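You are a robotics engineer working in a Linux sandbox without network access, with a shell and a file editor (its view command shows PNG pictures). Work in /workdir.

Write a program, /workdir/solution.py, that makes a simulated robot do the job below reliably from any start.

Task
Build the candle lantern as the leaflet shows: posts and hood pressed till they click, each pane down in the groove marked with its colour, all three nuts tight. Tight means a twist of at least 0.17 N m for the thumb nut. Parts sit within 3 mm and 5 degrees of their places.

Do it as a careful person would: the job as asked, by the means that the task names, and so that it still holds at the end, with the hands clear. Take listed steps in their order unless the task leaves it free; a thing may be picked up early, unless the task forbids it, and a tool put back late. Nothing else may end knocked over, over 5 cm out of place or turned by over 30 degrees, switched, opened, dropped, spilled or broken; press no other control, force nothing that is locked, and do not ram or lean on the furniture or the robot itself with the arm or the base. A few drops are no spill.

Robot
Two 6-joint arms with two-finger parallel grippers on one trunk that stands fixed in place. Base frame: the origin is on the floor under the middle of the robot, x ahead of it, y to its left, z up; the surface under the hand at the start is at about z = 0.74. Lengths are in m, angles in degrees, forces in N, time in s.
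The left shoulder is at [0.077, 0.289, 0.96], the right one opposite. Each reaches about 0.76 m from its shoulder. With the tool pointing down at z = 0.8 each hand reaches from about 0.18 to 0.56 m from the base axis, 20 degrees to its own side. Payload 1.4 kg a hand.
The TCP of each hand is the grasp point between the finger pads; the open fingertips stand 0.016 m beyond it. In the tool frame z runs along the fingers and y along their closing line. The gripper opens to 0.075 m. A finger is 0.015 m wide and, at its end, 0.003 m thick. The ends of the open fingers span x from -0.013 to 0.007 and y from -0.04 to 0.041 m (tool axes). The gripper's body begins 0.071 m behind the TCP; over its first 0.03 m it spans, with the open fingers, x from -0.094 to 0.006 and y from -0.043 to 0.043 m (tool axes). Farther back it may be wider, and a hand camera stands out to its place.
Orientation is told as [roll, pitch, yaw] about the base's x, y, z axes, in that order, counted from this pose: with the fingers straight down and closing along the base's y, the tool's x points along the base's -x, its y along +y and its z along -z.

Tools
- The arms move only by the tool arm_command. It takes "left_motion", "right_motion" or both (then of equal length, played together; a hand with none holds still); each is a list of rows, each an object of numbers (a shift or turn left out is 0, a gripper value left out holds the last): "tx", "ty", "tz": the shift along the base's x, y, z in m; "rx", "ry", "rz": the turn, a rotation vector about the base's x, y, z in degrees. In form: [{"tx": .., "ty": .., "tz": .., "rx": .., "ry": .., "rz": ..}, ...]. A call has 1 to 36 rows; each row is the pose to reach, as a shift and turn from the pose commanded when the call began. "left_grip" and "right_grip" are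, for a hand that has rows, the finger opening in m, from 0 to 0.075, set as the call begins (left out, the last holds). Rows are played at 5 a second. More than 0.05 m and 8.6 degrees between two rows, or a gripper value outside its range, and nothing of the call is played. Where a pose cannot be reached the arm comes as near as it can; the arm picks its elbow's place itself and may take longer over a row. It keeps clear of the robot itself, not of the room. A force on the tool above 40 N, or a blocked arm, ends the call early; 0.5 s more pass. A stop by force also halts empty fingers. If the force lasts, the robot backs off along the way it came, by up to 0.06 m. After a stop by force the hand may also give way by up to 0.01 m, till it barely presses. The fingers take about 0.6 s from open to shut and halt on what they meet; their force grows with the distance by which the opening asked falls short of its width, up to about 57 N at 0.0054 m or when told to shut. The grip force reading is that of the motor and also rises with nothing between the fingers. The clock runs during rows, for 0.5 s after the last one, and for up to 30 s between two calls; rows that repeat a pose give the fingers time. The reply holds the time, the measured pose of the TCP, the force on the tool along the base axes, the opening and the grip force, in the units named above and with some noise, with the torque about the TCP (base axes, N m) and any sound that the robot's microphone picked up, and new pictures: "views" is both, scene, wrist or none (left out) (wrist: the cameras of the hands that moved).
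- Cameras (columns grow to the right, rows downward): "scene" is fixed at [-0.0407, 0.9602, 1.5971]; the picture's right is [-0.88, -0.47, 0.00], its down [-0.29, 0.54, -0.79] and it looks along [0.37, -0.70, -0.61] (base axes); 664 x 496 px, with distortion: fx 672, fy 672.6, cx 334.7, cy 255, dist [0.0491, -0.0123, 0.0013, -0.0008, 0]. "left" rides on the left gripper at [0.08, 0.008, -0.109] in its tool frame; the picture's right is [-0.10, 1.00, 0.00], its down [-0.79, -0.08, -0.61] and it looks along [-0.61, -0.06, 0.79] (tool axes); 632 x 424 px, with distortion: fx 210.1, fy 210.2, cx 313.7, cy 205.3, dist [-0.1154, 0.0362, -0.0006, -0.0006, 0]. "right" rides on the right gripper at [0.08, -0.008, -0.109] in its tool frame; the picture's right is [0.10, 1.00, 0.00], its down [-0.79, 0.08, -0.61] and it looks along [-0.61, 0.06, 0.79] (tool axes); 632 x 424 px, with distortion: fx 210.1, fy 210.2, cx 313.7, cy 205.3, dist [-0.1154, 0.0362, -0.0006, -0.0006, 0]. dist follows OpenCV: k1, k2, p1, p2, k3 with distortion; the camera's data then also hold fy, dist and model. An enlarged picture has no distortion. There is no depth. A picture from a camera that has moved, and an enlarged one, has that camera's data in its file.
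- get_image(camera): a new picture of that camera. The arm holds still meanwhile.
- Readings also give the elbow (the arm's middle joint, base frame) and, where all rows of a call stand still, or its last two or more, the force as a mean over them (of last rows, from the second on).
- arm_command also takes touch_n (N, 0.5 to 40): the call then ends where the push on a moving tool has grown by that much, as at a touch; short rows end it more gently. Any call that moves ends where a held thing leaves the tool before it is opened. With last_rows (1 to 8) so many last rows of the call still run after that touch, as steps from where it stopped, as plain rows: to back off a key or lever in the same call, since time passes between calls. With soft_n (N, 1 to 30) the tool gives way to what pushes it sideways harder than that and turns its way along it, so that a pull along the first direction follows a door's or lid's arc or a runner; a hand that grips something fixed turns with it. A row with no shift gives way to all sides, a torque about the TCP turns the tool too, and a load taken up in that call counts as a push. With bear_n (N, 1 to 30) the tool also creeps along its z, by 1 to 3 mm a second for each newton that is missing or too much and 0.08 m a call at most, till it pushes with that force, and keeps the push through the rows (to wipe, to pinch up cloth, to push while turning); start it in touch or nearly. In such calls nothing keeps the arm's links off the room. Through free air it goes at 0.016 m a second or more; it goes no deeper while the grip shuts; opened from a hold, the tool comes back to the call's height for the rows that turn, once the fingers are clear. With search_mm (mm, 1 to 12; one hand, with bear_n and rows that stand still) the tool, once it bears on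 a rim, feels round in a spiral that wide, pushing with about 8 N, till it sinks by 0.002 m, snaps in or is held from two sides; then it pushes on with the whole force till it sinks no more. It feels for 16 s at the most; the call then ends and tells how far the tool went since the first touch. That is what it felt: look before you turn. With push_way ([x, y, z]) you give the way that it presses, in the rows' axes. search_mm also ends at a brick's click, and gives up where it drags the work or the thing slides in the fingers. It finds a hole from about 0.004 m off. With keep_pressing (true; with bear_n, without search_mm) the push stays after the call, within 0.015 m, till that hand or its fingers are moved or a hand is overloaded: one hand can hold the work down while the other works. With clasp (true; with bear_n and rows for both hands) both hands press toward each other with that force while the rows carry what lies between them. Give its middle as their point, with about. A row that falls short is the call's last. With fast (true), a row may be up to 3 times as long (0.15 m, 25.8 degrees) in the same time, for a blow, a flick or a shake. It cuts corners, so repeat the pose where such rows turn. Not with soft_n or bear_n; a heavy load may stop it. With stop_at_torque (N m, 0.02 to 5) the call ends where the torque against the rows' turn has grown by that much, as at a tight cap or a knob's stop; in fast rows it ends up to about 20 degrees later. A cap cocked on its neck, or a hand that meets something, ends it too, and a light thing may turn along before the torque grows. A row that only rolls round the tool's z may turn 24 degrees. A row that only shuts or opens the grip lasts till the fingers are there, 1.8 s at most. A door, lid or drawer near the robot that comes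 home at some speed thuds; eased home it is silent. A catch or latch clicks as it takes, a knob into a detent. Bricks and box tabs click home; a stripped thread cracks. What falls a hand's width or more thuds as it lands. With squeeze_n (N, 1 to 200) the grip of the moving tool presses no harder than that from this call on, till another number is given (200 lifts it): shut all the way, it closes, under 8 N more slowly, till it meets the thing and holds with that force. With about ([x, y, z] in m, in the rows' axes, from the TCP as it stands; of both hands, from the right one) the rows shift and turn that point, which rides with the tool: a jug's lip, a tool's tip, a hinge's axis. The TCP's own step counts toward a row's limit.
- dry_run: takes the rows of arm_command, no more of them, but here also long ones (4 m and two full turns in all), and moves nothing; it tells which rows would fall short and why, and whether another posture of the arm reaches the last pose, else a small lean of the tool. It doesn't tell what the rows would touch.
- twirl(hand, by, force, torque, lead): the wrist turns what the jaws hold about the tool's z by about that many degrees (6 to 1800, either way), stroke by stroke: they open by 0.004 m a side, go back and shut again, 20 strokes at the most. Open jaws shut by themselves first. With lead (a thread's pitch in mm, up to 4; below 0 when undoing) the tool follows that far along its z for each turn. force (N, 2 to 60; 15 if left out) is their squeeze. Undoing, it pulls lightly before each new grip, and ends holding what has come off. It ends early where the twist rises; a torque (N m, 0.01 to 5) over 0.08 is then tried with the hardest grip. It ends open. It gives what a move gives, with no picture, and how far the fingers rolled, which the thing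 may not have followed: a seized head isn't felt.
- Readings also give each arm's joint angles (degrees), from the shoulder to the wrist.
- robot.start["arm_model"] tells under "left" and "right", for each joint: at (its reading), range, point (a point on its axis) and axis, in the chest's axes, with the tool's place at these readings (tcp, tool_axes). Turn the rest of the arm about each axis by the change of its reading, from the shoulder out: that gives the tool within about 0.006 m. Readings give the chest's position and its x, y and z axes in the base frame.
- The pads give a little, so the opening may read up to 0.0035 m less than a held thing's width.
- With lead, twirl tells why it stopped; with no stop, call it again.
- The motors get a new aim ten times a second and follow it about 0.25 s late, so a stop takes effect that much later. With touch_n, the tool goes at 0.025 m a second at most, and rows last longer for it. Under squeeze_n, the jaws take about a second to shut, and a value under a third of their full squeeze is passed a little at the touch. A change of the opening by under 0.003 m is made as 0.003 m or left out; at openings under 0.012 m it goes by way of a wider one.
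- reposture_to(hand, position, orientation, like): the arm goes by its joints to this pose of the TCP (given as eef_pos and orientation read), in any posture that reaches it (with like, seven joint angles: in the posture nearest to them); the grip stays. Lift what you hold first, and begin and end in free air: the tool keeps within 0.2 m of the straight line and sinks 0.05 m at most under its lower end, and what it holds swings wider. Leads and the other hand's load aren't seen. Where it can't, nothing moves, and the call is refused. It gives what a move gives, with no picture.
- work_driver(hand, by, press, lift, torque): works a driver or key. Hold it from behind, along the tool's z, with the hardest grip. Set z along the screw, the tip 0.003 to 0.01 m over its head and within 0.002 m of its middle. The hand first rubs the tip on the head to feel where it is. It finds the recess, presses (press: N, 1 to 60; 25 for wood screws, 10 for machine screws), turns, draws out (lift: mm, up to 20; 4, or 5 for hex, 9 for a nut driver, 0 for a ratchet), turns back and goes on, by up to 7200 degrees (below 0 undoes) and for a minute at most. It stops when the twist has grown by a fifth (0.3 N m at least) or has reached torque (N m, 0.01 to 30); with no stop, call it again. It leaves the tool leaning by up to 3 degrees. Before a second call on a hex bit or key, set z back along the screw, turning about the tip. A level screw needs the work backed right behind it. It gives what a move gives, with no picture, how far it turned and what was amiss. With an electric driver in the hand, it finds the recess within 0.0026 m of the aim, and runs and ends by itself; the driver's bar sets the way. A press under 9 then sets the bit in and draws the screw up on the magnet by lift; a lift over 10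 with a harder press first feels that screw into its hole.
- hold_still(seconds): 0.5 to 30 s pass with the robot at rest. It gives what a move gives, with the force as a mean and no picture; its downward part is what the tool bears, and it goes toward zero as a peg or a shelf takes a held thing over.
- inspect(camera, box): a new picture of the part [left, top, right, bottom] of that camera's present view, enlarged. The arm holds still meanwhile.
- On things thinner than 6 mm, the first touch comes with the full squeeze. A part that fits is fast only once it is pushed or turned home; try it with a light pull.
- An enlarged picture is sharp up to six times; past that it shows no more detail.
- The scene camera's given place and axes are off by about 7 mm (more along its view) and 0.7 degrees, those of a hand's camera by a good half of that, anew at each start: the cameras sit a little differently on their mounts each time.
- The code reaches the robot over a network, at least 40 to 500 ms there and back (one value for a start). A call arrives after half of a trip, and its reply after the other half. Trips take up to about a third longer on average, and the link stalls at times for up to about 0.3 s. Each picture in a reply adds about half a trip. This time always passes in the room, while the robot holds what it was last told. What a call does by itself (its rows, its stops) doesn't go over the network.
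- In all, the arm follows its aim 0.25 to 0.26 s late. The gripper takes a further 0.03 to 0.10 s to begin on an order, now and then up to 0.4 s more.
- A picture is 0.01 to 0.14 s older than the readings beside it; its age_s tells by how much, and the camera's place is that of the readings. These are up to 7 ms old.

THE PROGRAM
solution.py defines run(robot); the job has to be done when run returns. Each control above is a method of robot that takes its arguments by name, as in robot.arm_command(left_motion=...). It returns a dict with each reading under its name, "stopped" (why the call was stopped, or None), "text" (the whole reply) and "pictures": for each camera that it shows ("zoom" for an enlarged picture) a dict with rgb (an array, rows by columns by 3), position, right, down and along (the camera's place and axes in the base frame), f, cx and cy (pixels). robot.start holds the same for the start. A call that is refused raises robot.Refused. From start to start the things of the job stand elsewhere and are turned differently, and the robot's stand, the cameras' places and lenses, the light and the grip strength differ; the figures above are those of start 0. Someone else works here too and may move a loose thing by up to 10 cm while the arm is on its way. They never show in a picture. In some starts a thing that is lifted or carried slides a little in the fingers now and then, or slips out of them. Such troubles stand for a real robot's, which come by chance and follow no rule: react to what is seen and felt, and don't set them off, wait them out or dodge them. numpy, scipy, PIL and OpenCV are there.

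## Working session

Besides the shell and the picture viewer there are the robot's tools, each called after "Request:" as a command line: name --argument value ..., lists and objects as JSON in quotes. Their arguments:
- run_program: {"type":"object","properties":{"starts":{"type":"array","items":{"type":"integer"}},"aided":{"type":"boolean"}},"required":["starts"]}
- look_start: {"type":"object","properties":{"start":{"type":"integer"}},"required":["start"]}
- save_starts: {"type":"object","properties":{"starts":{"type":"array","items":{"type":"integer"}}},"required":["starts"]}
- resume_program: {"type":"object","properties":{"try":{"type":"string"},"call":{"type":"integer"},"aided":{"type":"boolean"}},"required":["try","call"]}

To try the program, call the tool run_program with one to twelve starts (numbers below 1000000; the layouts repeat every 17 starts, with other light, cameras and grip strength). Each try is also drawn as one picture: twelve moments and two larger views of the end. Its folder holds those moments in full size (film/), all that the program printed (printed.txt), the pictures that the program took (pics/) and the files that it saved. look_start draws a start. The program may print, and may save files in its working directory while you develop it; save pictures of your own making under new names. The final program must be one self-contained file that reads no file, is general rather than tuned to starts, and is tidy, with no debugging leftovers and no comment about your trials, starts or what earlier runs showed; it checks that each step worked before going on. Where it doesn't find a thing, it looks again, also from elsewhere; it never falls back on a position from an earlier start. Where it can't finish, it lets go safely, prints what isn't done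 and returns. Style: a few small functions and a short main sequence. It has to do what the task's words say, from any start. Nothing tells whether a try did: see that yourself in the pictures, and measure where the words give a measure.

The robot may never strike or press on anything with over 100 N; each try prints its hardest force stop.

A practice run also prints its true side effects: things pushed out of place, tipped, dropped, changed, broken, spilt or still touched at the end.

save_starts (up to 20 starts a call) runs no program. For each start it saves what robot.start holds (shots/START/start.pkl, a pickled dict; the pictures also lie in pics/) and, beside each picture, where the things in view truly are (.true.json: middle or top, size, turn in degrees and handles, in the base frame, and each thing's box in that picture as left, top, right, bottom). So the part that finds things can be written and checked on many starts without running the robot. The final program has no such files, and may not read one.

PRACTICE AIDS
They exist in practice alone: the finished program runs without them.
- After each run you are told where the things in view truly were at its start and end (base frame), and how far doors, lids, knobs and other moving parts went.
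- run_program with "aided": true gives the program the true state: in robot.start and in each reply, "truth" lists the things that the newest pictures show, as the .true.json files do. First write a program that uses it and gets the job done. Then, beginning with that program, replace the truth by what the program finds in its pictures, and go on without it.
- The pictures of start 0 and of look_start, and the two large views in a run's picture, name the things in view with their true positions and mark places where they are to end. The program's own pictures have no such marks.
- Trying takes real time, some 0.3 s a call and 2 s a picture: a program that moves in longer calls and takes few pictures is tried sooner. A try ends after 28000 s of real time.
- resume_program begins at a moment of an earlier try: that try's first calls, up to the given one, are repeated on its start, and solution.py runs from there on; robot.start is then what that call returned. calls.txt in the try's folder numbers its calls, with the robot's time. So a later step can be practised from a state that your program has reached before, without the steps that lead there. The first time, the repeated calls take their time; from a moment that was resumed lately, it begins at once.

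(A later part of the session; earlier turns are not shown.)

Request:
run_program --starts '[9,12]'

```text
start 9: the program ran to its end; ended at 352 s after 181 calls; force stops 0; side effects: lan cup is still touched; picture: runs/012_start9/film.png
truly, at the start (base frame, m): lantern base middle [0.52, 0.077, 0.815], turned -2.0 degrees; column sleeve middle [0.484, -0.202, 0.804], turned -92.0 degrees; column sleeve middle [0.483, -0.238, 0.804], turned -92.0 degrees; column sleeve middle [0.481, -0.274, 0.804], turned -92.0 degrees; candle cup middle [0.664, -0.384, 0.749], turned -43.0 degrees; lantern candle middle [0.63, 0.435, 0.775], turned -89.0 degrees; slotted frame middle [0.643, 0.292, 0.746], turned -179.0 degrees; orange pane middle [0.446, 0.426, 0.808], turned 8.0 degrees; teal pane middle [0.451, 0.391, 0.808], turned 8.0 degrees; orange pane middle [0.465, 0.284, 0.808], turned 8.0 degrees; teal pane middle [0.456, 0.355, 0.808], turned 8.0 degrees; orange pane middle [0.46, 0.319, 0.808], turned 8.0 degrees; teal pane middle [0.47, 0.248, 0.808], turned 8.0 degrees; copper roof middle [0.669, -0.17, 0.773], turned -168.0 degrees; corner post middle [0.489, -0.094, 0.804], turned -92.0 degrees; thumb nut middle [0.375, -0.051, 0.747], turned 41.0 degrees
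truly, at the end (base frame, m): lantern base middle [0.432, 0.086, 0.815], turned 71.0 degrees; column sleeve middle [0.484, -0.202, 0.804], turned -92.0 degrees; column sleeve middle [0.483, -0.238, 0.804], turned -92.0 degrees; column sleeve middle [0.481, -0.274, 0.804], turned -92.0 degrees; candle cup middle [0.4, -0.101, 0.779], turned 2.0 degrees; lantern candle middle [0.63, 0.435, 0.775], turned -89.0 degrees; slotted frame middle [0.643, 0.292, 0.746], turned -179.0 degrees; orange pane middle [0.446, 0.426, 0.808], turned 8.0 degrees; teal pane middle [0.451, 0.391, 0.808], turned 8.0 degrees; orange pane middle [0.465, 0.284, 0.808], turned 8.0 degrees; teal pane middle [0.456, 0.355, 0.808], turned 8.0 degrees; orange pane middle [0.46, 0.319, 0.808], turned 8.0 degrees; teal pane middle [0.47, 0.248, 0.808], turned 8.0 degrees; copper roof middle [0.669, -0.17, 0.773], turned -168.0 degrees; corner post middle [0.489, -0.094, 0.804], turned -92.0 degrees; thumb nut middle [0.397, -0.464, 0.747], turned -19.0 degrees
g.local)]))
    ~~~~~~^^^^^^^^^^^^^^^^^^^^^^^^^^^^^^^^^^^^^^^^^^^^^^^^^^^^^^^^^^^^^^^^^^^^^
  File "solution.py", line 1042, in travel
    raise Trouble('no free way')
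<run_path>.Trouble: no free way

start 12: the program ran to its end; ended at 139 s after 70 calls; force stops 0; side effects: none; picture: runs/012_start12/film.png
truly, at the start (base frame, m): lantern base middle [0.517, 0.029, 0.815], turned -8.0 degrees; column sleeve middle [0.384, -0.226, 0.804], turned -97.0 degrees; column sleeve middle [0.38, -0.262, 0.804], turned -97.0 degrees; column sleeve middle [0.376, -0.298, 0.804], turned -97.0 degrees; candle cup middle [0.519, -0.461, 0.749], turned -34.0 degrees; lantern candle middle [0.593, 0.454, 0.775], turned -120.0 degrees; slotted frame middle [0.621, 0.322, 0.746], turned -4.0 degrees; orange pane middle [0.421, 0.391, 0.808], turned -17.0 degrees; teal pane middle [0.41, 0.357, 0.808], turned -17.0 degrees; orange pane middle [0.379, 0.254, 0.808], turned -17.0 degrees; teal pane middle [0.4, 0.323, 0.808], turned -17.0 degrees; orange pane middle [0.389, 0.288, 0.808], turned -17.0 degrees; teal pane middle [0.368, 0.219, 0.808], turned -17.0 degrees; copper roof middle [0.547, -0.2, 0.773], turned -72.0 degrees; corner post middle [0.397, -0.119, 0.804], turned -97.0 degrees; thumb nut middle [0.597, 0.195, 0.747], turned -7.0 degrees
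truly, at the end (base frame, m): lantern base middle [0.517, 0.029, 0.815], turned -8.0 degrees; column sleeve middle [0.384, -0.226, 0.804], turned -97.0 degrees; column sleeve middle [0.38, -0.262, 0.804], turned -97.0 degrees; column sleeve middle [0.376, -0.298, 0.804], turned -97.0 degrees; candle cup middle [0.519, -0.461, 0.749], turned -34.0 degrees; lantern candle middle [0.593, 0.454, 0.775], turned -120.0 degrees; slotted frame middle [0.621, 0.322, 0.746], turned -4.0 degrees; orange pane middle [0.421, 0.391, 0.808], turned -17.0 degrees; teal pane middle [0.41, 0.357, 0.808], turned -17.0 degrees; orange pane middle [0.379, 0.254, 0.808], turned -17.0 degrees; teal pane middle [0.4, 0.323, 0.808], turned -17.0 degrees; orange pane middle [0.389, 0.288, 0.808], turned -17.0 degrees; teal pane middle [0.368, 0.219, 0.808], turned -17.0 degrees; copper roof middle [0.547, -0.2, 0.773], turned -72.0 degrees; corner post middle [0.397, -0.119, 0.804], turned -97.0 degrees; thumb nut middle [0.597, 0.195, 0.747], turned -7.0 degrees
^^^^
  File "solution.py", line 599, in chain
    for link, axis, angle in zip(LINKS, AXES, angles):
                             ~~~^^^^^^^^^^^^^^^^^^^^^
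TypeError: 'NoneType' object is not iterable
```

```bash
cd /workdir; ls; ls src dev runs; wc -l src/*.py; cat runs/012_start9/log.txt | tail -80
```

```text
__pycache__
build.sh
dev
exp1.py
exp2.py
exp3.py
exp4.py
exp5.py
pics
runs
shots
solution.py
src
start0
tmp
dev:
__pycache__
bundle.py
cal2.py
ed.py
exph.py
fv.py
kin.py
kin0.py
lib.py
m1.py
m2.py
m3.py
m4.py
m5.py
m6.py
m7.py
m8.py
p1.py
p2.py
p3.py
p4.py
p5.py
p6.py
p7.py
s1.py
s2.py
see.py
t1.py
t2.py
t3.py
tape.py
vis.py
world.py

runs:
002_start3
003_start2
004_start10
004_start2
004_start3
004_start4
005_start2
005_start3
006_start2
007_start10
007_start3
007_start4
008_start3
008_start4
009_start3
009_start4
010_start13
011_start1
011_start9
012_start12
012_start9

src:
a_geometry.py
b_shapes.py
c_vision.py
d_arm.py
e_cell.py
f_survey.py
g_plan.py
h_skills.py
w_main.py
y_dev.py
z_exp.py
z_over.py
  110 src/a_geometry.py
  263 src/b_shapes.py
  199 src/c_vision.py
  259 src/d_arm.py
  237 src/e_cell.py
  245 src/f_survey.py
  129 src/g_plan.py
  181 src/h_skills.py
   77 src/w_main.py
   78 src/y_dev.py
   15 src/z_exp.py
    8 src/z_over.py
 1801 total
[c120 245s cpu47]     glide right miss [-0.08  0.11 -0.26  0.17 -0.09 -0.08] lead [-1.   1.   1.  -1.  -1.  -0.4] mm [-1.5  0.9 -0. ]
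[c121 246s cpu47]     glide right miss [-0.04 -0.43  0.36 -0.33  0.09  0.09] lead [-1.   1.  -1.   0.5 -1.  -1. ] mm [-0.9  0.5 -1.4]
[c122 247s cpu47]     glide right miss [-0.03 -0.29  0.32 -0.33  0.1   0.09] lead [-1.  -1.   1.  -1.  -0.2 -0.1] mm [-0.7  0.5 -0.9]
[c123 248s cpu47] grasped nut 0.0235
[c125 250s cpu47]     glide right miss [-0.02 -0.29 -0.11  0.23 -0.03 -0.02] lead [ 0.5 -1.  -1.   1.  -0.1 -0. ] mm [-0.9 -0.  -2.5]
[c125 250s cpu47] travel right cost 0.48 rows 33 of 6
[c126 259s cpu47]     glide right miss [ 0.42 -0.02  0.21 -0.09 -0.26 -0.3 ] lead [-1.  1.  1. -1.  1.  1.] mm [-0.2 -2.8  0.8]
[c127 259s cpu48]   fit#84 set_down nut right q=0.65 at [ 0.4009 -0.4625  0.7604] d [ 1.   0.3 -0.3] [0.2 0.  0. ]
[c128 260s cpu48]     glide right miss [ 0.09  0.22 -0.49  0.63  0.02 -0.16] lead [ 1.  1.  1. -1. -1. -1.] mm [-0.6 -1.1 -0.1]
[c129 261s cpu48]     glide right miss [ 0.08 -0.26  0.77 -0.95 -0.01 -0.15] lead [ 1.   1.  -0.7 -1.  -0.8 -1. ] mm [-0.  -1.4  1.1]
[c132 265s cpu48]     glide right miss [ 0.12  0.65 -0.52 -0.09 -0.   -0.02] lead [ 1.  -1.  -1.   1.  -0.4 -0.2] mm [-2.7 -0.4  1.9]
[c132 265s cpu49] travel left cost 0.00 rows 17 of 1
[c133 271s cpu49]     glide left miss [-0.34  0.55 -0.54  0.17  0.06  0.21] lead [-1.  1. -1. -1. -1. -1.] mm [0.  3.8 2. ]
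[c134 271s cpu50]   fit#85 grasp base left q=0.67 at [0.5201 0.0799 0.7403] d [0.8 2.  0.3] [ 0.  -0.1  0.3]
[c135 273s cpu50]     glide left miss [-0.05 -0.14  0.14 -0.17  0.05  0.12] lead [-1.   1.   1.  -1.   0.6  1. ] mm [ 0.2  0.6 -0.1]
[c136 274s cpu50]     glide left miss [-0.08 -0.1   0.22 -0.29  0.06  0.16] lead [-1.  1.  1. -1.  1.  1.] mm [0.4 1.1 0.6]
[c137 275s cpu50] grasped base 0.0053
[c138 276s cpu50] drag miss [-0.0884 -0.0426 -0.0005  0.001  -0.0011  0.6776]
[c140 280s cpu50] drag miss [-0.0037 -0.0113  0.0027 -0.0223 -0.0193 -0.0221]
[c142 282s cpu50] drag miss [-0.0012 -0.0083  0.0006 -0.0064 -0.0072 -0.0175]
[c144 284s cpu50] drag miss [-0.0011 -0.0078  0.0008 -0.0053 -0.0061 -0.0175]
[c150 291s cpu50]     glide left miss [-0.14 -0.36 -0.18  0.17  0.02 -0.04] lead [ 1. -1. -1.  1. -1. -1.] mm [ 0.2  0.6 -3.4]
[c150 291s cpu50] travel left cost 0.00 rows 7 of 1
[c151 293s cpu50]     glide left miss [ 0.24  0.24 -0.34  0.04 -0.53 -0.47] lead [ 1.  1. -1.  1. -1. -1.] mm [-1.8 -0.5  0.3]
[c152 293s cpu50]   fit#86 set_up_base base left q=0.10 at [0.4176 0.0485 0.7403] d [-9.2  2.9  0.3] [ 0.  -0.1  4. ]
[c152 293s cpu50] travel left cost 0.00 rows 8 of 1
[c153 296s cpu50]     glide left miss [-0.09 -0.05  0.32 -0.36  0.29  0.09] lead [-1.  1. -1.  1.  1.  1.] mm [0.1 0.7 1.3]
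[c154 296s cpu50]   fit#87 set_up_base base left q=0.12 at [0.4241 0.0414 0.7404] d [-2.7 -4.3  0.4] [-0.   0.1 -3.7]
[c154 296s cpu51] travel left cost 0.00 rows 19 of 1
[c155 301s cpu51]     glide left miss [ 0.33  0.76 -0.57 -0.28 -0.18 -0.08] lead [ 1. -1.  1.  1. -1. -1.] mm [-2.  -3.7  0.8]
[c155 301s cpu51] travel right cost 0.09 rows 22 of 5
[c156 307s cpu51]     glide right miss [-0.22 -0.51  0.6  -0.96 -0.1   0.12] lead [ 1. -1.  1. -1.  1.  1.] mm [-2.1  0.8 -1.8]
[c157 307s cpu51]   fit#88 set_up_base base right q=0.14 at [0.4271 0.0477 0.7391] d [ 0.3  2.  -0.9] [ 0.   0.1 -6.6]
[c157 307s cpu52] travel right cost 0.00 rows 8 of 1
[c158 310s cpu52]     glide right miss [-0.06 -0.04  0.55 -0.13  0.14  0.05] lead [-1.  1. -1.  1.  1.  1.] mm [1.  1.6 2.7]
[c159 310s cpu52]   fit#89 set_up_base base right q=0.14 at [0.4233 0.0434 0.7396] d [-3.4 -2.2 -0.4] [ 0.1 -0.  -7.7]
[c159 310s cpu52] CHECKPOINT 159 base
[c159 310s cpu52] PLAN cup inf 90
[c159 310s cpu52] aside cup [np.float64(0.87), np.float64(0.86), np.float64(0.86)] [ 0.4 -0.1]
[c159 310s cpu52] travel right cost 0.00 rows 19 of 1
[c160 315s cpu52]     glide right miss [ 0.14  1.15 -1.87  0.94 -0.15 -0.3 ] lead [-1.  1. -1. -1. -1. -1.] mm [-2.  -0.9  2.2]
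[c161 315s cpu53]   fit#90 grasp cup right q=0.56 at [ 0.6645 -0.3821  0.7401] d [-0.3 -0.4  0.1] [-0.  0. -0.]
[c162 317s cpu53]     glide right miss [-0.06 -0.2   0.39 -0.27 -0.09 -0.1 ] lead [ 0.5  1.   1.  -1.  -1.  -1. ] mm [0.5 0.6 0.1]
[c163 318s cpu53]     glide right miss [ 0.03 -0.12 -0.07  0.09 -0.03 -0.01] lead [-0.2  1.   1.  -1.  -1.  -1. ] mm [-0.3 -0.2 -1.2]
[c164 320s cpu53] grasped cup 0.0494
[c166 322s cpu53]     glide right miss [ 0.01 -0.58 -0.14  0.13 -0.11 -0.08] lead [ 0.1 -1.  -1.   1.  -0.   0.7] mm [-1.9  0.2 -6.9]
[c166 322s cpu53] travel right cost 0.45 rows 31 of 6
[c167 330s cpu53]     glide right miss [-0.18 -0.15 -0.09 -0.67  0.03  0.31] lead [ 1.   1.   1.  -1.   0.9  0.9] mm [-3.9 -0.5 -2.3]
[c168 330s cpu54]   fit#91 set_down cup right q=0.63 at [ 0.3963 -0.1007  0.7579] d [ 0.6 -0.   0.3] [-0.2 -0.1 -0. ]
[c169 332s cpu54]     glide right miss [-0.13 -0.12 -0.18 -0.36  0.26  0.24] lead [-1.  1.  1. -1.  1.  1.] mm [-3.2 -0.6 -2. ]
[c170 333s cpu54]     glide right miss [ 0.    0.38  0.08 -0.23 -0.07 -0.17] lead [-1.  1.  1. -1.  1.  1.] mm [0.5 1.2 2.5]
[c173 336s cpu54]     glide right miss [0.02 0.46 0.65 0.25 0.03 0.03] lead [-0.8 -1.  -1.   1.   0.2  0.3] mm [5.1 3.4 6.6]
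[c173 336s cpu55] WAY 5.526806364832622 right 26
[c173 336s cpu55] travel right cost 0.00 rows 6 of 1
[c174 340s cpu55]     glide right miss [-0.1  -0.48  0.75 -0.45 -0.17  0.13] lead [-1.  1. -1.  1.  1.  1.] mm [0.7 2.7 0.1]
[c175 340s cpu55]   fit#92 grasp cup right q=0.49 at [ 0.4013 -0.0983  0.7399] d [ 0.2 -0.7 -0.1] [0. 0. 0.]
[c176 342s cpu55]     glide right miss [ 0.01 -0.41  0.43  0.36  0.04 -0.07] lead [-1.   1.   1.  -1.  -0.1  1. ] mm [ 2.7  2.1 -0.2]
[c177 343s cpu55]     glide right miss [ 0.07 -0.17  0.12  0.15 -0.17 -0.07] lead [-0.8  1.   1.  -1.   0.2  0.3] mm [ 0.7  0.9 -0.2]
[c178 344s cpu55] grasped cup 0.0492
[c180 347s cpu55]     glide right miss [ 0.   -0.16 -0.15 -0.05  0.05 -0.02] lead [ 0.1 -1.  -1.   1.   0.1  0.1] mm [-1.6 -0.9 -2. ]
[c180 347s cpu56] travel left cost 0.00 rows 21 of 1
[c181 352s cpu56]     glide left miss [ 0.14 -0.09  0.31  0.36 -0.16 -0.42] lead [-1.  1. -1. -1. -1. -1.] mm [ 1.9 -1.5  1.3]
[c181 352s cpu56] travel right cost 411.84 rows 18 of 11
[c181 352s cpu56] Traceback (most recent call last):
  File "solution.py", line 1790, in run
    build(cell)
    ~~~~~^^^^^^
  File "solution.py", line 1697, in build
    install(cell, part_for(cell, kind, seat), seat)
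    ~~~~~~~^^^^^^^^^^^^^^^^^^^^^^^^^^^^^^^^^^^^^^^^
  File "solution.py", line 1690, in install
    insert(cell, thing, way)
    ~~~~~~^^^^^^^^^^^^^^^^^^
  File "solution.py", line 1610, in insert
    travel(cell, arm, *arm.way([raised(way.end, rise) @ inverse(thing.local)]))
    ~~~~~~^^^^^^^^^^^^^^^^^^^^^^^^^^^^^^^^^^^^^^^^^^^^^^^^^^^^^^^^^^^^^^^^^^^^^
  File "solution.py", line 1042, in travel
    raise Trouble('no free way')
<run_path>.Trouble: no free way
```

```bash
cd /workdir; cat src/a_geometry.py src/b_shapes.py
```

```text
"""Build the candle lantern.

Every part is known as a wire model that is fitted to the edges in the pictures.  The same fits
calibrate the arms.  One hand carries a part, while its own camera and that of the other hand
line the part up with its place, and see afterwards that it sits there.
"""
import functools
import itertools
from dataclasses import dataclass

import cv2
import numpy as np
from scipy.spatial import ConvexHull, cKDTree
from scipy.spatial.transform import Rotation

TABLE = 0.74
UP = np.array([0.0, 0.0, 1.0])
DOWN = np.diag([-1.0, 1.0, -1.0])
DEGREE = np.pi / 180


class Trouble(Exception):
    """A step did not work out."""


# ---------------------------------------------------------------- poses (4 x 4 matrices)

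def norm(v):
    return np.linalg.norm(v, axis=-1)


def unit(v):
    return v / norm(v)[..., None]


def spin(vector):
    return cv2.Rodrigues(np.asarray(vector, float))[0]


def spin_vector(matrix):
    return cv2.Rodrigues(np.ascontiguousarray(matrix[:3, :3]))[0][:, 0]


def pose(position=(0, 0, 0), axes=np.eye(3)):
    result = np.eye(4)
    result[:3, :3], result[:3, 3] = axes, position
    return result


def turned(degrees):
    return pose(axes=spin(UP * degrees * DEGREE))


def standing(position, degrees=0):
    return pose((*position[:2], TABLE)) @ turned(degrees)


def raised(place, height):
    return pose(UP * height) @ place


def heading(vector):
    return np.arctan2(vector[1], vector[0]) / DEGREE


def inverse(place):
    return pose(-place[:3, 3] @ place[:3, :3], place[:3, :3].T)


def apply(place, points):
    return points @ place[:3, :3].T + place[:3, 3]


def nudge(place, step):
    """The place after a shift and turn (six numbers) along its own axes."""
    return place @ pose(step[:3], spin(step[3:]))


def gap(start, end):
    """The nudge that leads from one place to another."""
    change = inverse(start) @ end
    return np.r_[change[:3, 3], spin_vector(change)]


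def carry(place):
    """The matrix that tells a small nudge of a place in the axes that the place is given in."""
    (x, y, z), axes = place[:3, 3], place[:3, :3]
    result = np.zeros((6, 6))
    result[:3, :3] = result[3:, 3:] = axes
    result[:3, 3:] = np.array([(0, -z, y), (z, 0, -x), (-y, x, 0)]) @ axes
    return result


def line(start, end, step=0.01, degrees=4):
    """Evenly spaced places on the straight way, without the first."""
    change = gap(start, end)
    count = int(max(norm(change[:3]) / step, norm(change[3:]) / DEGREE / degrees)) + 1
    return [nudge(start, change * (k + 1) / count) for k in range(count)]


def doubt(across, height, lean, turn):
    """How far a pose may be off (m and degrees), as the columns of a matrix of nudges."""
    return np.diag([across, across, height, lean * DEGREE, lean * DEGREE, turn * DEGREE])


def joined(*doubts):
    values, vectors = np.linalg.eigh(sum(d @ d.T for d in doubts))
    return vectors * np.sqrt(np.maximum(values, 1e-14))


# ---------------------------------------------------------------- wire models

class Solid:
    """A convex body, by its corners and its faces (normal and offset)."""

    def __init__(self, corners, faces):
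        self.corners, self.faces = corners, faces
        self.middle = corners.mean(0)
        self.radius = norm(corners - self.middle).max()

    def at(self, place):
        return Solid(apply(place, self.corners), self.faces @ inverse(place))


class Shape:
    """Edges (point, direction, side seen from), cones, solids, points on the skin, and the edges' contrast."""

    def __init__(self, edges=np.zeros((0, 3, 3)), cones=(), solids=(), skin=np.zeros((0, 3)), contrast=0.08):
        self.edges, self.cones, self.solids, self.skin = edges, list(cones), list(solids), skin
        self.contrast = contrast

    def __add__(self, other):
        return Shape(np.r_[self.edges, other.edges], self.cones + other.cones,
                     self.solids + other.solids, np.r_[self.skin, other.skin], self.contrast)

    def at(self, place):
        edges = self.edges @ place[:3, :3].T
        edges[:, 0] += place[:3, 3]
        return Shape(edges, [(apply(place, ends), radii) for ends, radii in self.cones],
                     [s.at(place) for s in self.solids], apply(place, self.skin), self.contrast)

    def around(self, radius, angles):
        return sum((self.at(turned(a) @ pose((radius, 0, 0))) for a in angles), Shape())

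    def outline(self, eye):
        """Points and directions of the edges that face the eye, and of the cones' contours."""
        edges = self.edges[((eye - self.edges[:, 0]) * self.edges[:, 2]).sum(1) >= 0]
        points, ways = [edges[:, 0]], [edges[:, 1]]
        for (a, b), (r0, r1) in self.cones:
            axis = unit(b - a)
            height = (eye - a) @ axis
            out = eye - a - axis * height
            cosine = (r0 + (r1 - r0) * height / norm(b - a)) / norm(out)
            aside = np.cross(axis, unit(out)) * np.sqrt(max(0, 1 - cosine ** 2))
            for side in (1, -1) if abs(cosine) < 1 else ():
                way = cosine * unit(out) + side * aside
                points.append(spaced(a + r0 * way, b + r1 * way, 0.003))
                ways.append(np.tile(unit(points[-1][1] - points[-1][0]), (len(points[-1]), 1)))
        return np.concatenate(points), np.concatenate(ways)


def hidden(points, eye, solids):
    """Which of the points lie behind one of the solids."""
    result = np.zeros(len(points), bool)
    rays = unit(points - eye)
    for body in solids:
        middle = body.middle - eye
        near = np.flatnonzero(middle @ middle - (rays @ middle) ** 2 < body.radius ** 2)
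        if len(near):
            a = points[near] @ body.faces[:, :3].T + body.faces[:, 3] + 0.00025
            b = body.faces[:, :3] @ eye + body.faces[:, 3] + 0.00025
            t = a / np.where(a == b, 1e-12, a - b)
            result[near] |= np.where(b < a, t, 0).max(1, initial=0) < np.where(b >= a, t, 1).min(1, initial=1)
    return result


def spaced(a, b, step):
    count = max(2, round(norm(b - a) / step))
    return a + (b - a) * ((np.arange(count) + 0.5) / count)[:, None]


def polygon(count, radius, z):
    angles = np.arange(count) * 2 * np.pi / count
    return np.c_[radius * np.cos(angles), radius * np.sin(angles), np.full(count, z)]


def oblong(x, y, z):
    return np.array([(x, y, z), (-x, y, z), (-x, -y, z), (x, -y, z)], float)


def strokes(starts, ends, step=0.003):
    return Shape(np.array([(point, unit(b - a), (0, 0, 0))
                           for a, b in zip(starts, ends) for point in spaced(a, b, step)]))


def loop(corners, step=0.003):
    return strokes(corners, np.roll(corners, -1, 0), step)


def ring(radius, z, inside=False, step=0.002):
    """A circle; one inside a hole shows from the far side only."""
    points = polygon(max(16, round(2 * np.pi * radius / step)), radius, z)
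    out = points * (1, 1, 0) / radius
    return Shape(np.stack([points, np.cross(UP, out), (UP - out) * inside], 1))


def solid(*corners):
    corners = np.concatenate(corners).astype(float)
    hull = ConvexHull(corners)
    skin = []
    for a, b, c in corners[hull.simplices]:
        n = int(max(norm(b - a), norm(c - a), norm(c - b)) / 0.004) + 1
        i, j = np.triu_indices(n + 1)
        skin.append(a + np.outer(i, b - c) / n + np.outer(j, c - a) / n)
    skin = np.concatenate(skin)
    keep = np.unique(np.round(skin / (0.006, 0.006, 0.003)), axis=0, return_index=True)[1]
    return Shape(solids=[Solid(corners, np.unique(hull.equations.round(7), axis=0))], skin=skin[keep])


def block(low, high):
    return solid(list(itertools.product(*zip(low, high))))


def cage(lower, upper, step=0.003):
    return loop(lower, step) + loop(upper, step) + strokes(lower, upper, step)


def prism(lower, upper, step=0.003):
    return cage(lower, upper, step) + solid(lower, upper)


def cone(r0, z0, r1, z1):
    contour = Shape(cones=[(np.outer((z0, z1), UP), (r0, r1))])
    return contour + solid(polygon(16, r0, z0), polygon(16, r1, z1))


def tube(radius, z0, z1):
    return cone(radius, z0, radius, z1)


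def drum(radius, z0, z1):
    return tube(radius, z0, z1) + ring(radius, z0) + ring(radius, z1)


# ---------------------------------------------------------------- the parts of the kit

CORNERS, SIDES = range(0, 360, 60), range(30, 360, 60)
RODS, POST_HOLES = CORNERS[::2], CORNERS[1::2]
CORNER_RADIUS, GROOVE_RADIUS, MARK_RADIUS = 0.074, 0.0641, 0.0738
ROD_TOP, PITCH = 0.149, 0.036


def slots(z):
    mouth = loop(oblong(0.0041, 0.0286, z), 0.004) + loop(oblong(0.0021, 0.0266, z - 0.002), 0.004)
    return mouth.around(GROOVE_RADIUS, SIDES)


def base_shape():
    plate = cage(polygon(6, 0.0918, 0), polygon(6, 0.0918, 0.016))
    plate += Shape(solids=solid(polygon(6, 0.0918, 0), polygon(6, 0.0918, 0.014)).solids,
                   skin=solid(polygon(6, 0.0918, 0), polygon(6, 0.0918, 0.016)).skin)
    recess = ring(0.0275, 0.016) + ring(0.0264, 0.0141, True)
    mark = loop(oblong(0.004, 0.015, 0.0161), 0.002)
    hole = ring(0.00615, 0.016) + ring(0.0048, 0.0144, True)
    rod = tube(0.00287, 0.016, 0.148) + ring(0.0024, 0.1487)
    return (plate + recess + slots(0.016) + mark.around(MARK_RADIUS, SIDES)
            + hole.around(CORNER_RADIUS, POST_HOLES) + rod.around(CORNER_RADIUS, RODS))


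def frame_shape():
    def bar(height):
        return solid(*[polygon(6, r, z)[:2] for r in (0.0623, 0.092) for z in (0, height)])

    rims = cage(polygon(6, 0.092, 0), polygon(6, 0.092, 0.012))
    rims += loop(polygon(6, 0.0623, 0)) + loop(polygon(6, 0.0623, 0.012))
    bars = Shape(solids=bar(0.0098).solids, skin=bar(0.012).skin).around(0, CORNERS)
    hole = ring(0.0054, 0.012) + ring(0.0038, 0.0104, True)
    return rims + bars + slots(0.012) + hole.around(CORNER_RADIUS, CORNERS)


def roof_shape():
    plate = prism(polygon(6, 0.092, 0.0128), polygon(6, 0.092, 0.0145))
    hip = prism(polygon(6, 0.048, 0.0145), polygon(6, 0.0189, 0.036))
    chimney = tube(0.0159, 0.036, 0.056) + ring(0.0159, 0.056) + tube(0.0123, 0.056, 0.0647)
    return plate + hip + chimney + ring(0.0109, 0.066) + ring(0.0036, 0.0145).around(CORNER_RADIUS, RODS)


def cup_shape():
    wall = Shape(cones=tube(0.0253, 0, 0.018).cones, solids=tube(0.0253, 0, 0.015).solids,
                 skin=tube(0.0253, 0, 0.018).skin)
    return wall + ring(0.0253, 0) + ring(0.0253, 0.018) + ring(0.0231, 0.018) + ring(0.021, 0.0151, True)


def candle_shape():
    body = tube(0.0198, 0.001, 0.0605) + ring(0.0198, 0.001) + ring(0.0188, 0.062)
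    return Shape(contrast=0.035) + body + tube(0.001, 0.062, 0.07)


def post_shape():
    return tube(0.0044, 0.001, 0.009) + drum(0.00644, 0.009, 0.105) + tube(0.0029, 0.105, 0.1135) + ring(0.0018, 0.115)


def nut_shape():
    return tube(0.0123, 0.0045, 0.013) + ring(0.0123, 0.0045) + ring(0.0119, 0.014) + ring(0.0038, 0.014)


def hood_shape():
    eye = Shape(skin=tube(0.012, 0.028, 0.053).skin)
    return tube(0.0172, 0, 0.017) + ring(0.0172, 0) + ring(0.0222, 0.0172) + cone(0.0222, 0.0172, 0.004, 0.028) + eye


@dataclass(frozen=True)
class Grip:
    """Where to take a part: the point between the pads, the width there, and how low the fingertips go."""
    point: tuple
    width: float
    floor: float
    yaws: tuple = (0,)


@dataclass(frozen=True, eq=False)
class Kind:
    """A sort of part.  It looks the same after a turn by its period; a round one has none.

    On the way to its seat it must be lined up at each of the mouths (heights above the seat).
    """
    name: str
    shape: Shape
    hue: float
    period: int
    grip: Grip = None
    mouths: tuple = ()
    clicks: bool = False

    def turns(self):
        return [turned(a) for a in range(0, 360, self.period or 15)]


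def corner(angle, radius, z):
    return turned(angle) @ pose((radius, 0, z))


BRASS, COPPER, BEECH, WALNUT, GLASS, WAX = 0.66, 0.27, 0.58, -1, -2, -3
BASE = Kind('base', base_shape(), WALNUT, 120, Grip((CORNER_RADIUS, 0, 0.085), 0.006, 0.072, range(0, 360, 15)))
CUP = Kind('cup', cup_shape(), BRASS, 0, Grip((0, 0, 0.014), 0.0506, 0.0095), (0.008,))
CANDLE = Kind('candle', candle_shape(), WAX, 0, Grip((0, 0, 0.052), 0.04, 0.042), (0.016,))
SLEEVE = Kind('sleeve', drum(0.00644, 0, 0.096) + ring(0.0055, 0.096), BRASS, 0,
              Grip((0, 0, 0.085), 0.013, 0.074), (0.133,))
POST = Kind('post', post_shape(), BRASS, 0, Grip((0, 0, 0.094), 0.013, 0.083), (0.009,), True)
FRAME = Kind('frame', frame_shape(), WALNUT, 60, Grip((0, 0.0668, 0.008), 0.0257, 0.003, (0, 180)), (0.037, 0.01))
PANE = Kind('pane', prism(oblong(0.0015, 0.026, 0), oblong(0.0015, 0.026, 0.125)), GLASS, 180,
            Grip((0, 0, 0.122), 0.003, 0.117, (90,)), (0.117, 0.009))
ROOF = Kind('roof', roof_shape(), COPPER, 120, Grip((0, 0, 0.049), 0.032, 0.04, range(0, 120, 15)), (0.0122,))
NUT = Kind('nut', nut_shape(), BRASS, 0, Grip((0, 0, 0.009), 0.025, 0.0035), (0.0105,))
HOOD = Kind('hood', hood_shape(), COPPER, 0, Grip((0, 0, 0.0172), 0.0445, 0.008), (0.012,), True)
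POST_RACK = Kind('post rack', prism(oblong(0.0245, 0.112, 0), oblong(0.0245, 0.112, 0.0155), 0.005), BEECH, 360)
PANE_RACK = Kind('pane rack', prism(oblong(0.111, 0.0367, 0), oblong(0.111, 0.0367, 0.025), 0.005), BEECH, 180)
SEATS = {
    CUP: [pose((0, 0, 0.008))],
    CANDLE: [pose((0, 0, 0.01))],
    SLEEVE: [corner(a, CORNER_RADIUS, 0.016) for a in RODS],
    POST: [corner(a, CORNER_RADIUS, 0.007) for a in POST_HOLES],
    FRAME: [pose((0, 0, 0.112))],
    PANE: [corner(a, GROOVE_RADIUS, 0.007) for a in SIDES],
    ROOF: [pose((0, 0, 0.124))],
    NUT: [corner(a, CORNER_RADIUS, 0.1385) for a in RODS],
    HOOD: [pose((0, 0, 0.178))]}
RACKED = {
    POST_RACK: [(POST, pose((0, (k + 0.5) * PITCH, 0.007))) for k in range(3)]
               + [(SLEEVE, pose((0, -(k + 0.5) * PITCH, 0.016))) for k in range(3)],
    PANE_RACK: [(PANE, pose(((k - 2.5) * PITCH, 0, 0.006))) for k in range(6)]}
```

```bash
cd /workdir; cat src/d_arm.py
```

```text
# ---------------------------------------------------------------- cameras and arms

LINKS = np.array([(0, 0, 0), (0.02, 0, 0), (0, 0, 0.264), (0.245, 0, 0.06), (0, 0, -0.074), (0, 0, 0)])
TOOL = pose((-0.044, 0, -0.1663), DOWN)
AXES = np.eye(3)[[2, 1, 1, 1, 0, 2]]
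UPPER_ARM, FOREARM, STRAIGHT = 0.264, np.hypot(0.245, 0.06), -np.arctan2(0.245, 0.06)
LOWEST = np.array([-110, -50, STRAIGHT / DEGREE + 14, -172, -80, -112]) * DEGREE
HIGHEST = np.array([110, 110, 78, -8, 80, 112]) * DEGREE
MASSES = np.array([0, 1.47, 0.98, 0.47, 0.4, 0.65])
CENTRES = np.array([(0, 0, 0, 1), (0, 0, 0.13, 1), (0.12, 0, 0.055, 1), (0, 0, -0.055, 1), (0, 0, 0, 1),
                    (0, 0, -0.08, 1)])
STIFFNESS = np.array([80, 80, 80, 10, 10, 10])
WIDE = 0.075

# A joint's true angle differs from its reading by an offset, by sag and slack under its load, by
# play as the motor pulls and by a gain.  The shoulder and the camera sit a little off as well.
USUAL_ERRORS = np.r_[[0] * 6, 0, 0.0007, 0.0007, 0.005, 0.006, 0, [0] * 6,
                     -0.0028, -0.0007, -0.0002, -0.0003, -0.0008, -0.0007, [0] * 18]
ERROR_SIZES = np.r_[[0.02] * 3, [0.05] * 3, 1e-6, 0.001, 0.0015, 0.005, 0.008, 1e-6,
                    [1e-6] * 3, 0.002, 0.002, 1e-6, [0.0005] * 6, [0.006] * 6,
                    [0.003] * 3, [0.006] * 3, 0.003, 0.003, 0.006, [0.007] * 3]


def chain(shoulder, angles):
    """The places of the six joints and of the tool."""
    places = [shoulder]
    for link, axis, angle in zip(LINKS, AXES, angles):
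        places.append(places[-1] @ pose(link, spin(axis * angle)))
    return np.array(places[1:] + [places[-1] @ TOOL])


def unchain(shoulder, tool):
    """The joint angles for a place of the tool; out of reach the elbow is straight."""
    wrist = inverse(shoulder) @ tool @ inverse(TOOL)
    x, y, z = wrist[:3, 3]
    swing = np.arctan2(y, x)
    axes = spin(-swing * UP) @ wrist[:3, :3]
    pitch = np.arctan2(axes[0, 2], axes[2, 2])
    out, up = np.hypot(x, y) - 0.02 + 0.074 * np.sin(pitch), z + 0.074 * np.cos(pitch)
    bend = np.arccos(np.clip((out ** 2 + up ** 2 - UPPER_ARM ** 2 - FOREARM ** 2) / (2 * UPPER_ARM * FOREARM), -1, 1))
    lean = np.arctan2(out, up) - np.arctan2(FOREARM * np.sin(bend), UPPER_ARM + FOREARM * np.cos(bend))
    return np.array([swing, lean, bend + STRAIGHT, pitch - lean - bend - STRAIGHT,
                     -np.arcsin(np.clip(axes[1, 2], -1, 1)), np.arctan2(axes[1, 0], axes[1, 1])])


def joint_axes(places):
    return np.einsum('nij,nj->ni', places[:6, :3, :3], AXES)


def joint_loads(places):
    """The torques that the arm's weight puts on the joints."""
    moments = np.einsum('nij,nj->ni', places[:6, :2], CENTRES) * MASSES[:, None]
    levers = np.cumsum(moments[::-1], 0)[::-1] - np.cumsum(MASSES[::-1])[::-1, None] * places[:6, :2, 3]
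    axes = joint_axes(places)
    return 9.81 * (levers[:, 0] * axes[:, 1] - levers[:, 1] * axes[:, 0])


def pointing(point, yaw, tilt):
    """The tool at a point, leaning from straight down by tilt toward the heading yaw."""
    return pose(point) @ turned(yaw) @ pose(axes=spin((0, -tilt * DEGREE, 0)) @ DOWN)


def camera_place(picture):
    left, _, right = np.linalg.svd(np.c_[picture['right'], picture['down'], picture['along']])
    return pose(picture['position'], left @ right)


@functools.lru_cache(None)
def hand_shape(opening):
    """Tips (2), fingers (4), body, motor, camera and its strut as solids in the tool's axes."""
    levels = [(0.016, -0.005, 0.003), (-0.012, -0.031, 0.008), (-0.05, -0.069, 0.024), (-0.075, -0.1, 0.037)]
    shape = Shape()
    for pair, side in itertools.product(zip(levels, levels[1:]), (1, -1)):
        shape += solid([(x, side * (opening / 2 + y), z)
                        for z, back, thickness in pair for x in (0.007, back) for y in (0, thickness)])
    camera = block((-0.012, -0.019, -0.024), (0.012, 0.019, 0)).at(pose((0.08, 0, -0.109), spin((0, -0.66, 0))))
    return (shape + block((-0.096, -0.055, -0.105), (0.008, 0.055, -0.071))
            + block((-0.08, -0.036, -0.21), (-0.008, 0.036, -0.105))
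            + camera + block((-0.02, -0.012, -0.137), (0.085, 0.012, -0.118)))


def finger_shape(opening):
    """The edges of the fingers as their own camera sees them."""
    outer = np.array([(0.0068, 0.0031, 0.014), (0.007, 0.0076, -0.012), (0.0071, 0.0226, -0.048)])
    inner = np.array([(-0.0055, 0, 0.014), (-0.0172, 0.0001, 0.0016), (-0.0549, 0.0027, -0.04)])
    end = np.array([(0.0065, 0.0002, 0.016), (0.0065, 0.002, 0.016)])
    edges = sum((strokes(p[:-1], p[1:], 0.0015) for p in (outer, inner, end, end)), Shape()).edges
    edges[:, 0, 1] += opening / 2
    return Shape(np.r_[edges, edges * (1, -1, 1)])


class Camera:
    """The fixed camera, with what is known of how far it sits from its given place."""

    def __init__(self, robot, name):
        self.robot, self.name, self.lens = robot, name, robot.start['pictures'][name]
        self.mount = camera_place(self.lens)
        self.expect(np.zeros(6), np.array([0.005, 0.005, 0.01, 0.01, 0.01, 0.01]))

    def expect(self, usual, sizes):
        self.usual, self.sizes, self.errors, self.spread = usual, sizes, usual.copy(), np.diag(sizes)

    def given_place(self):
        return self.mount

    def posture(self, picture=None):
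        return None

    def placed(self, posture):
        """The camera's true place, and how it moves with each of the errors."""
        place = nudge(self.mount, self.errors)
        return place, carry(place)

    def look(self, points, margin):
        """An enlarged picture of a point, or of several, with a margin around."""
        seen = apply(inverse(self.placed(self.posture())[0]), np.reshape(points, (-1, 1, 3)))
        rays = (seen[..., :2] + margin * np.array([(1, 0), (-1, 0), (0, 1), (0, -1)])) / np.maximum(seen[..., 2:], 0.03)
        rays = rays.reshape(-1, 2)
        square = np.minimum((rays ** 2).sum(1, keepdims=True), 3)
        k1, k2 = self.lens['dist'][:2]
        pixels = rays * (1 + k1 * square + k2 * square ** 2) * self.lens['f'] + (self.lens['cx'], self.lens['cy'])
        size = np.array(self.lens['rgb'].shape[1::-1])
        low = np.clip(pixels.min(0), 0, size - 60)
        box = np.r_[low, np.clip(pixels.max(0), low + 60, size)].astype(int).tolist()
        return View(self.robot.inspect(camera=self.name, box=box)['pictures']['zoom'], self)


class Arm(Camera):
    """An arm and its camera.  Angles are as read; places are true ones."""

    def __init__(self, robot, name):
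        super().__init__(robot, name)
        self.expect(USUAL_ERRORS, ERROR_SIZES)
        self.side = 1 if name == 'left' else -1
        self.shoulder = pose(np.add(robot.start['chest position'], (0.06, 0.3 * self.side, 0)).round(3))
        self.read(robot.start)
        self.mount = inverse(chain(self.shoulder, self.angles)[-1]) @ self.mount
        self.friction, self.droop = np.array([0.3, 0.6, 0.6, 0.6, 0.4, 0.3]) * DEGREE, np.zeros(6)
        self.children = []
        self.take_over()

    def read(self, reply):
        self.reply = reply
        axes = Rotation.from_euler('xyz', reply[self.name + '_orientation'], degrees=True).as_matrix() @ DOWN
        self.angles = unchain(self.shoulder, pose(reply[self.name + '_eef_pos'], axes))
        self.opening = reply[self.name + '_grip_width']

    def take_over(self):
        """Command the pose that the arm stands in, so that the command is known."""
        self.aim, reply = self.angles, self.reply
        self.read(self.robot.reposture_to(hand=self.name, position=list(reply[self.name + '_eef_pos']),
                                          orientation=list(reply[self.name + '_orientation']),
                                          like=list(reply[self.name + '_joint angles'])))

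    def causes(self, angles, lag=np.zeros(6)):
        loads = joint_loads(chain(self.shoulder, angles))
        return np.array([np.ones(6), loads, np.tanh(loads / 0.05), np.clip(lag / 0.004, -1, 1),
                         angles - (0, 0.5, 0, -1.2, 0, 0)])

    def slip(self, causes):
        return (self.errors[:30].reshape(5, 6) * causes).sum(0)

    def places(self, angles, lag=np.zeros(6)):
        return chain(nudge(self.shoulder, self.errors[30:36]), angles + self.slip(self.causes(angles, lag)))

    @property
    def place(self):
        return self.places(*self.posture())[-1]

    def posture(self, picture=None):
        angles = unchain(self.shoulder, camera_place(picture) @ inverse(self.mount)) if picture else self.angles
        return angles, self.aim - angles

    def placed(self, posture):
        places = self.places(*posture)
        place, axes = places[-1] @ nudge(self.mount, self.errors[36:]), joint_axes(places)
        screws = np.c_[np.cross(places[:6, :3, 3], axes), axes].T
        return place, np.hstack([screws * cause for cause in self.causes(*posture)]
                                + [carry(self.shoulder), carry(place)])

    def solve(self, tool):
        """The angles that bring the tool to a place, or None."""
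        true = angles = unchain(nudge(self.shoulder, self.errors[30:36]), tool)
        near_trunk = true[1] < 0 and -UPPER_ARM * np.sin(true[1]) * np.sin(true[0]) * self.side > 0.07
        if near_trunk or (true < LOWEST - 0.1).any() or (true > HIGHEST + 0.1).any():
            return None
        for _ in range(2):
            angles = true - self.slip(self.causes(angles))
        return angles if (angles > LOWEST).all() and (angles < HIGHEST).all() else None

    def shape(self):
        return hand_shape(round(self.opening, 3)).at(self.place)

    def command(self, rows, **options):
        reply = self.robot.arm_command(**{self.name + '_motion': rows}, **options)
        self.read(reply)
        if reply['stopped'] or 'out of reach' in reply['text']:
            self.take_over()
            raise Trouble(reply['stopped'] or 'the arm falls short')
        return 'click' in reply['text']

    def play(self, aims, opening=None):
        """Command these angles one after the other.  Returns whether a click was heard."""
        aims, tools = [self.aim, *aims], [chain(self.shoulder, a)[-1] for a in (self.aim, *aims)]
        k, clicked = 1, False
        while k < len(aims):
            change = gap(tools[k - 1], tools[k])
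            if norm(change[:3]) < 0.045 and norm(change[3:]) < 8.4 * DEGREE:
                k += 1
            else:
                aims.insert(k, (aims[k - 1] + aims[k]) / 2)
                tools.insert(k, chain(self.shoulder, aims[k])[-1])
        for k in range(0, len(aims) - 1, 36):
            start, *rest = tools[k:k + 37]
            rows = [np.r_[t[:3, 3] - start[:3, 3], spin_vector(t @ inverse(start)) / DEGREE] for t in rest]
            self.aim = aims[k + len(rest)]
            clicked |= self.command([dict(zip(('tx', 'ty', 'tz', 'rx', 'ry', 'rz'), r.tolist())) for r in rows],
                                    **({} if opening is None else {self.name + '_grip': min(opening, WIDE)}))
        return clicked

    def leading(self, path):
        """Aims for a path of angles that lead each joint by its friction, and the last lead."""
        lead, last, aims = np.clip((self.aim - self.angles - self.droop) / self.friction, -1, 1), self.angles, []
        for angles in path:
            lead, last = np.clip(lead + (angles - last) / (0.12 * DEGREE), -1, 1), angles
            aims.append(angles + self.droop + lead * self.friction)
        return aims, lead

    def glide(self, path, opening=None, learn=0.4):
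        """Follow a path of angles through free air, and learn from where the arm comes to rest."""
        aims, lead = self.leading(path)
        self.play(aims + aims[-1:], opening)
        miss = learn * np.clip(path[-1] - self.angles, -0.02, 0.02)
        self.droop = self.droop + 0.7 * miss
        self.friction = np.clip(self.friction + 0.3 * miss * lead, 0.1 * DEGREE, 1.5 * DEGREE)
        say(f'    glide {self.name} miss',((path[-1]-self.angles)/DEGREE).round(2),'lead',lead.round(1),'mm',(1e3*(self.place-self.places(path[-1])[-1])[:3,3]).round(1))  #DEV

    def way(self, tools):
        path = [self.solve(tool) for tool in tools]
        if any(angles is None for angles in path):
            raise Trouble('out of reach')
        return path

    def move(self, tool, step=0.01, learn=0.7):
        self.glide(self.way(line(self.place, tool, step)), learn=learn)

    def bearing(self, angles, point, force, twist=0.0):
        """How far the aim must lie beyond the angles to give a force at a point, and a twist to the left."""
        places = self.places(angles)
        axes = joint_axes(places)
        return (np.cross(axes, point - places[:6, :3, 3]) @ force + twist * axes[:, 2]) / STIFFNESS

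    def relax(self):
        self.play([self.angles + self.droop])

    def grip(self, opening):
        self.command([{}], **{self.name + '_grip': min(opening, WIDE)})
```

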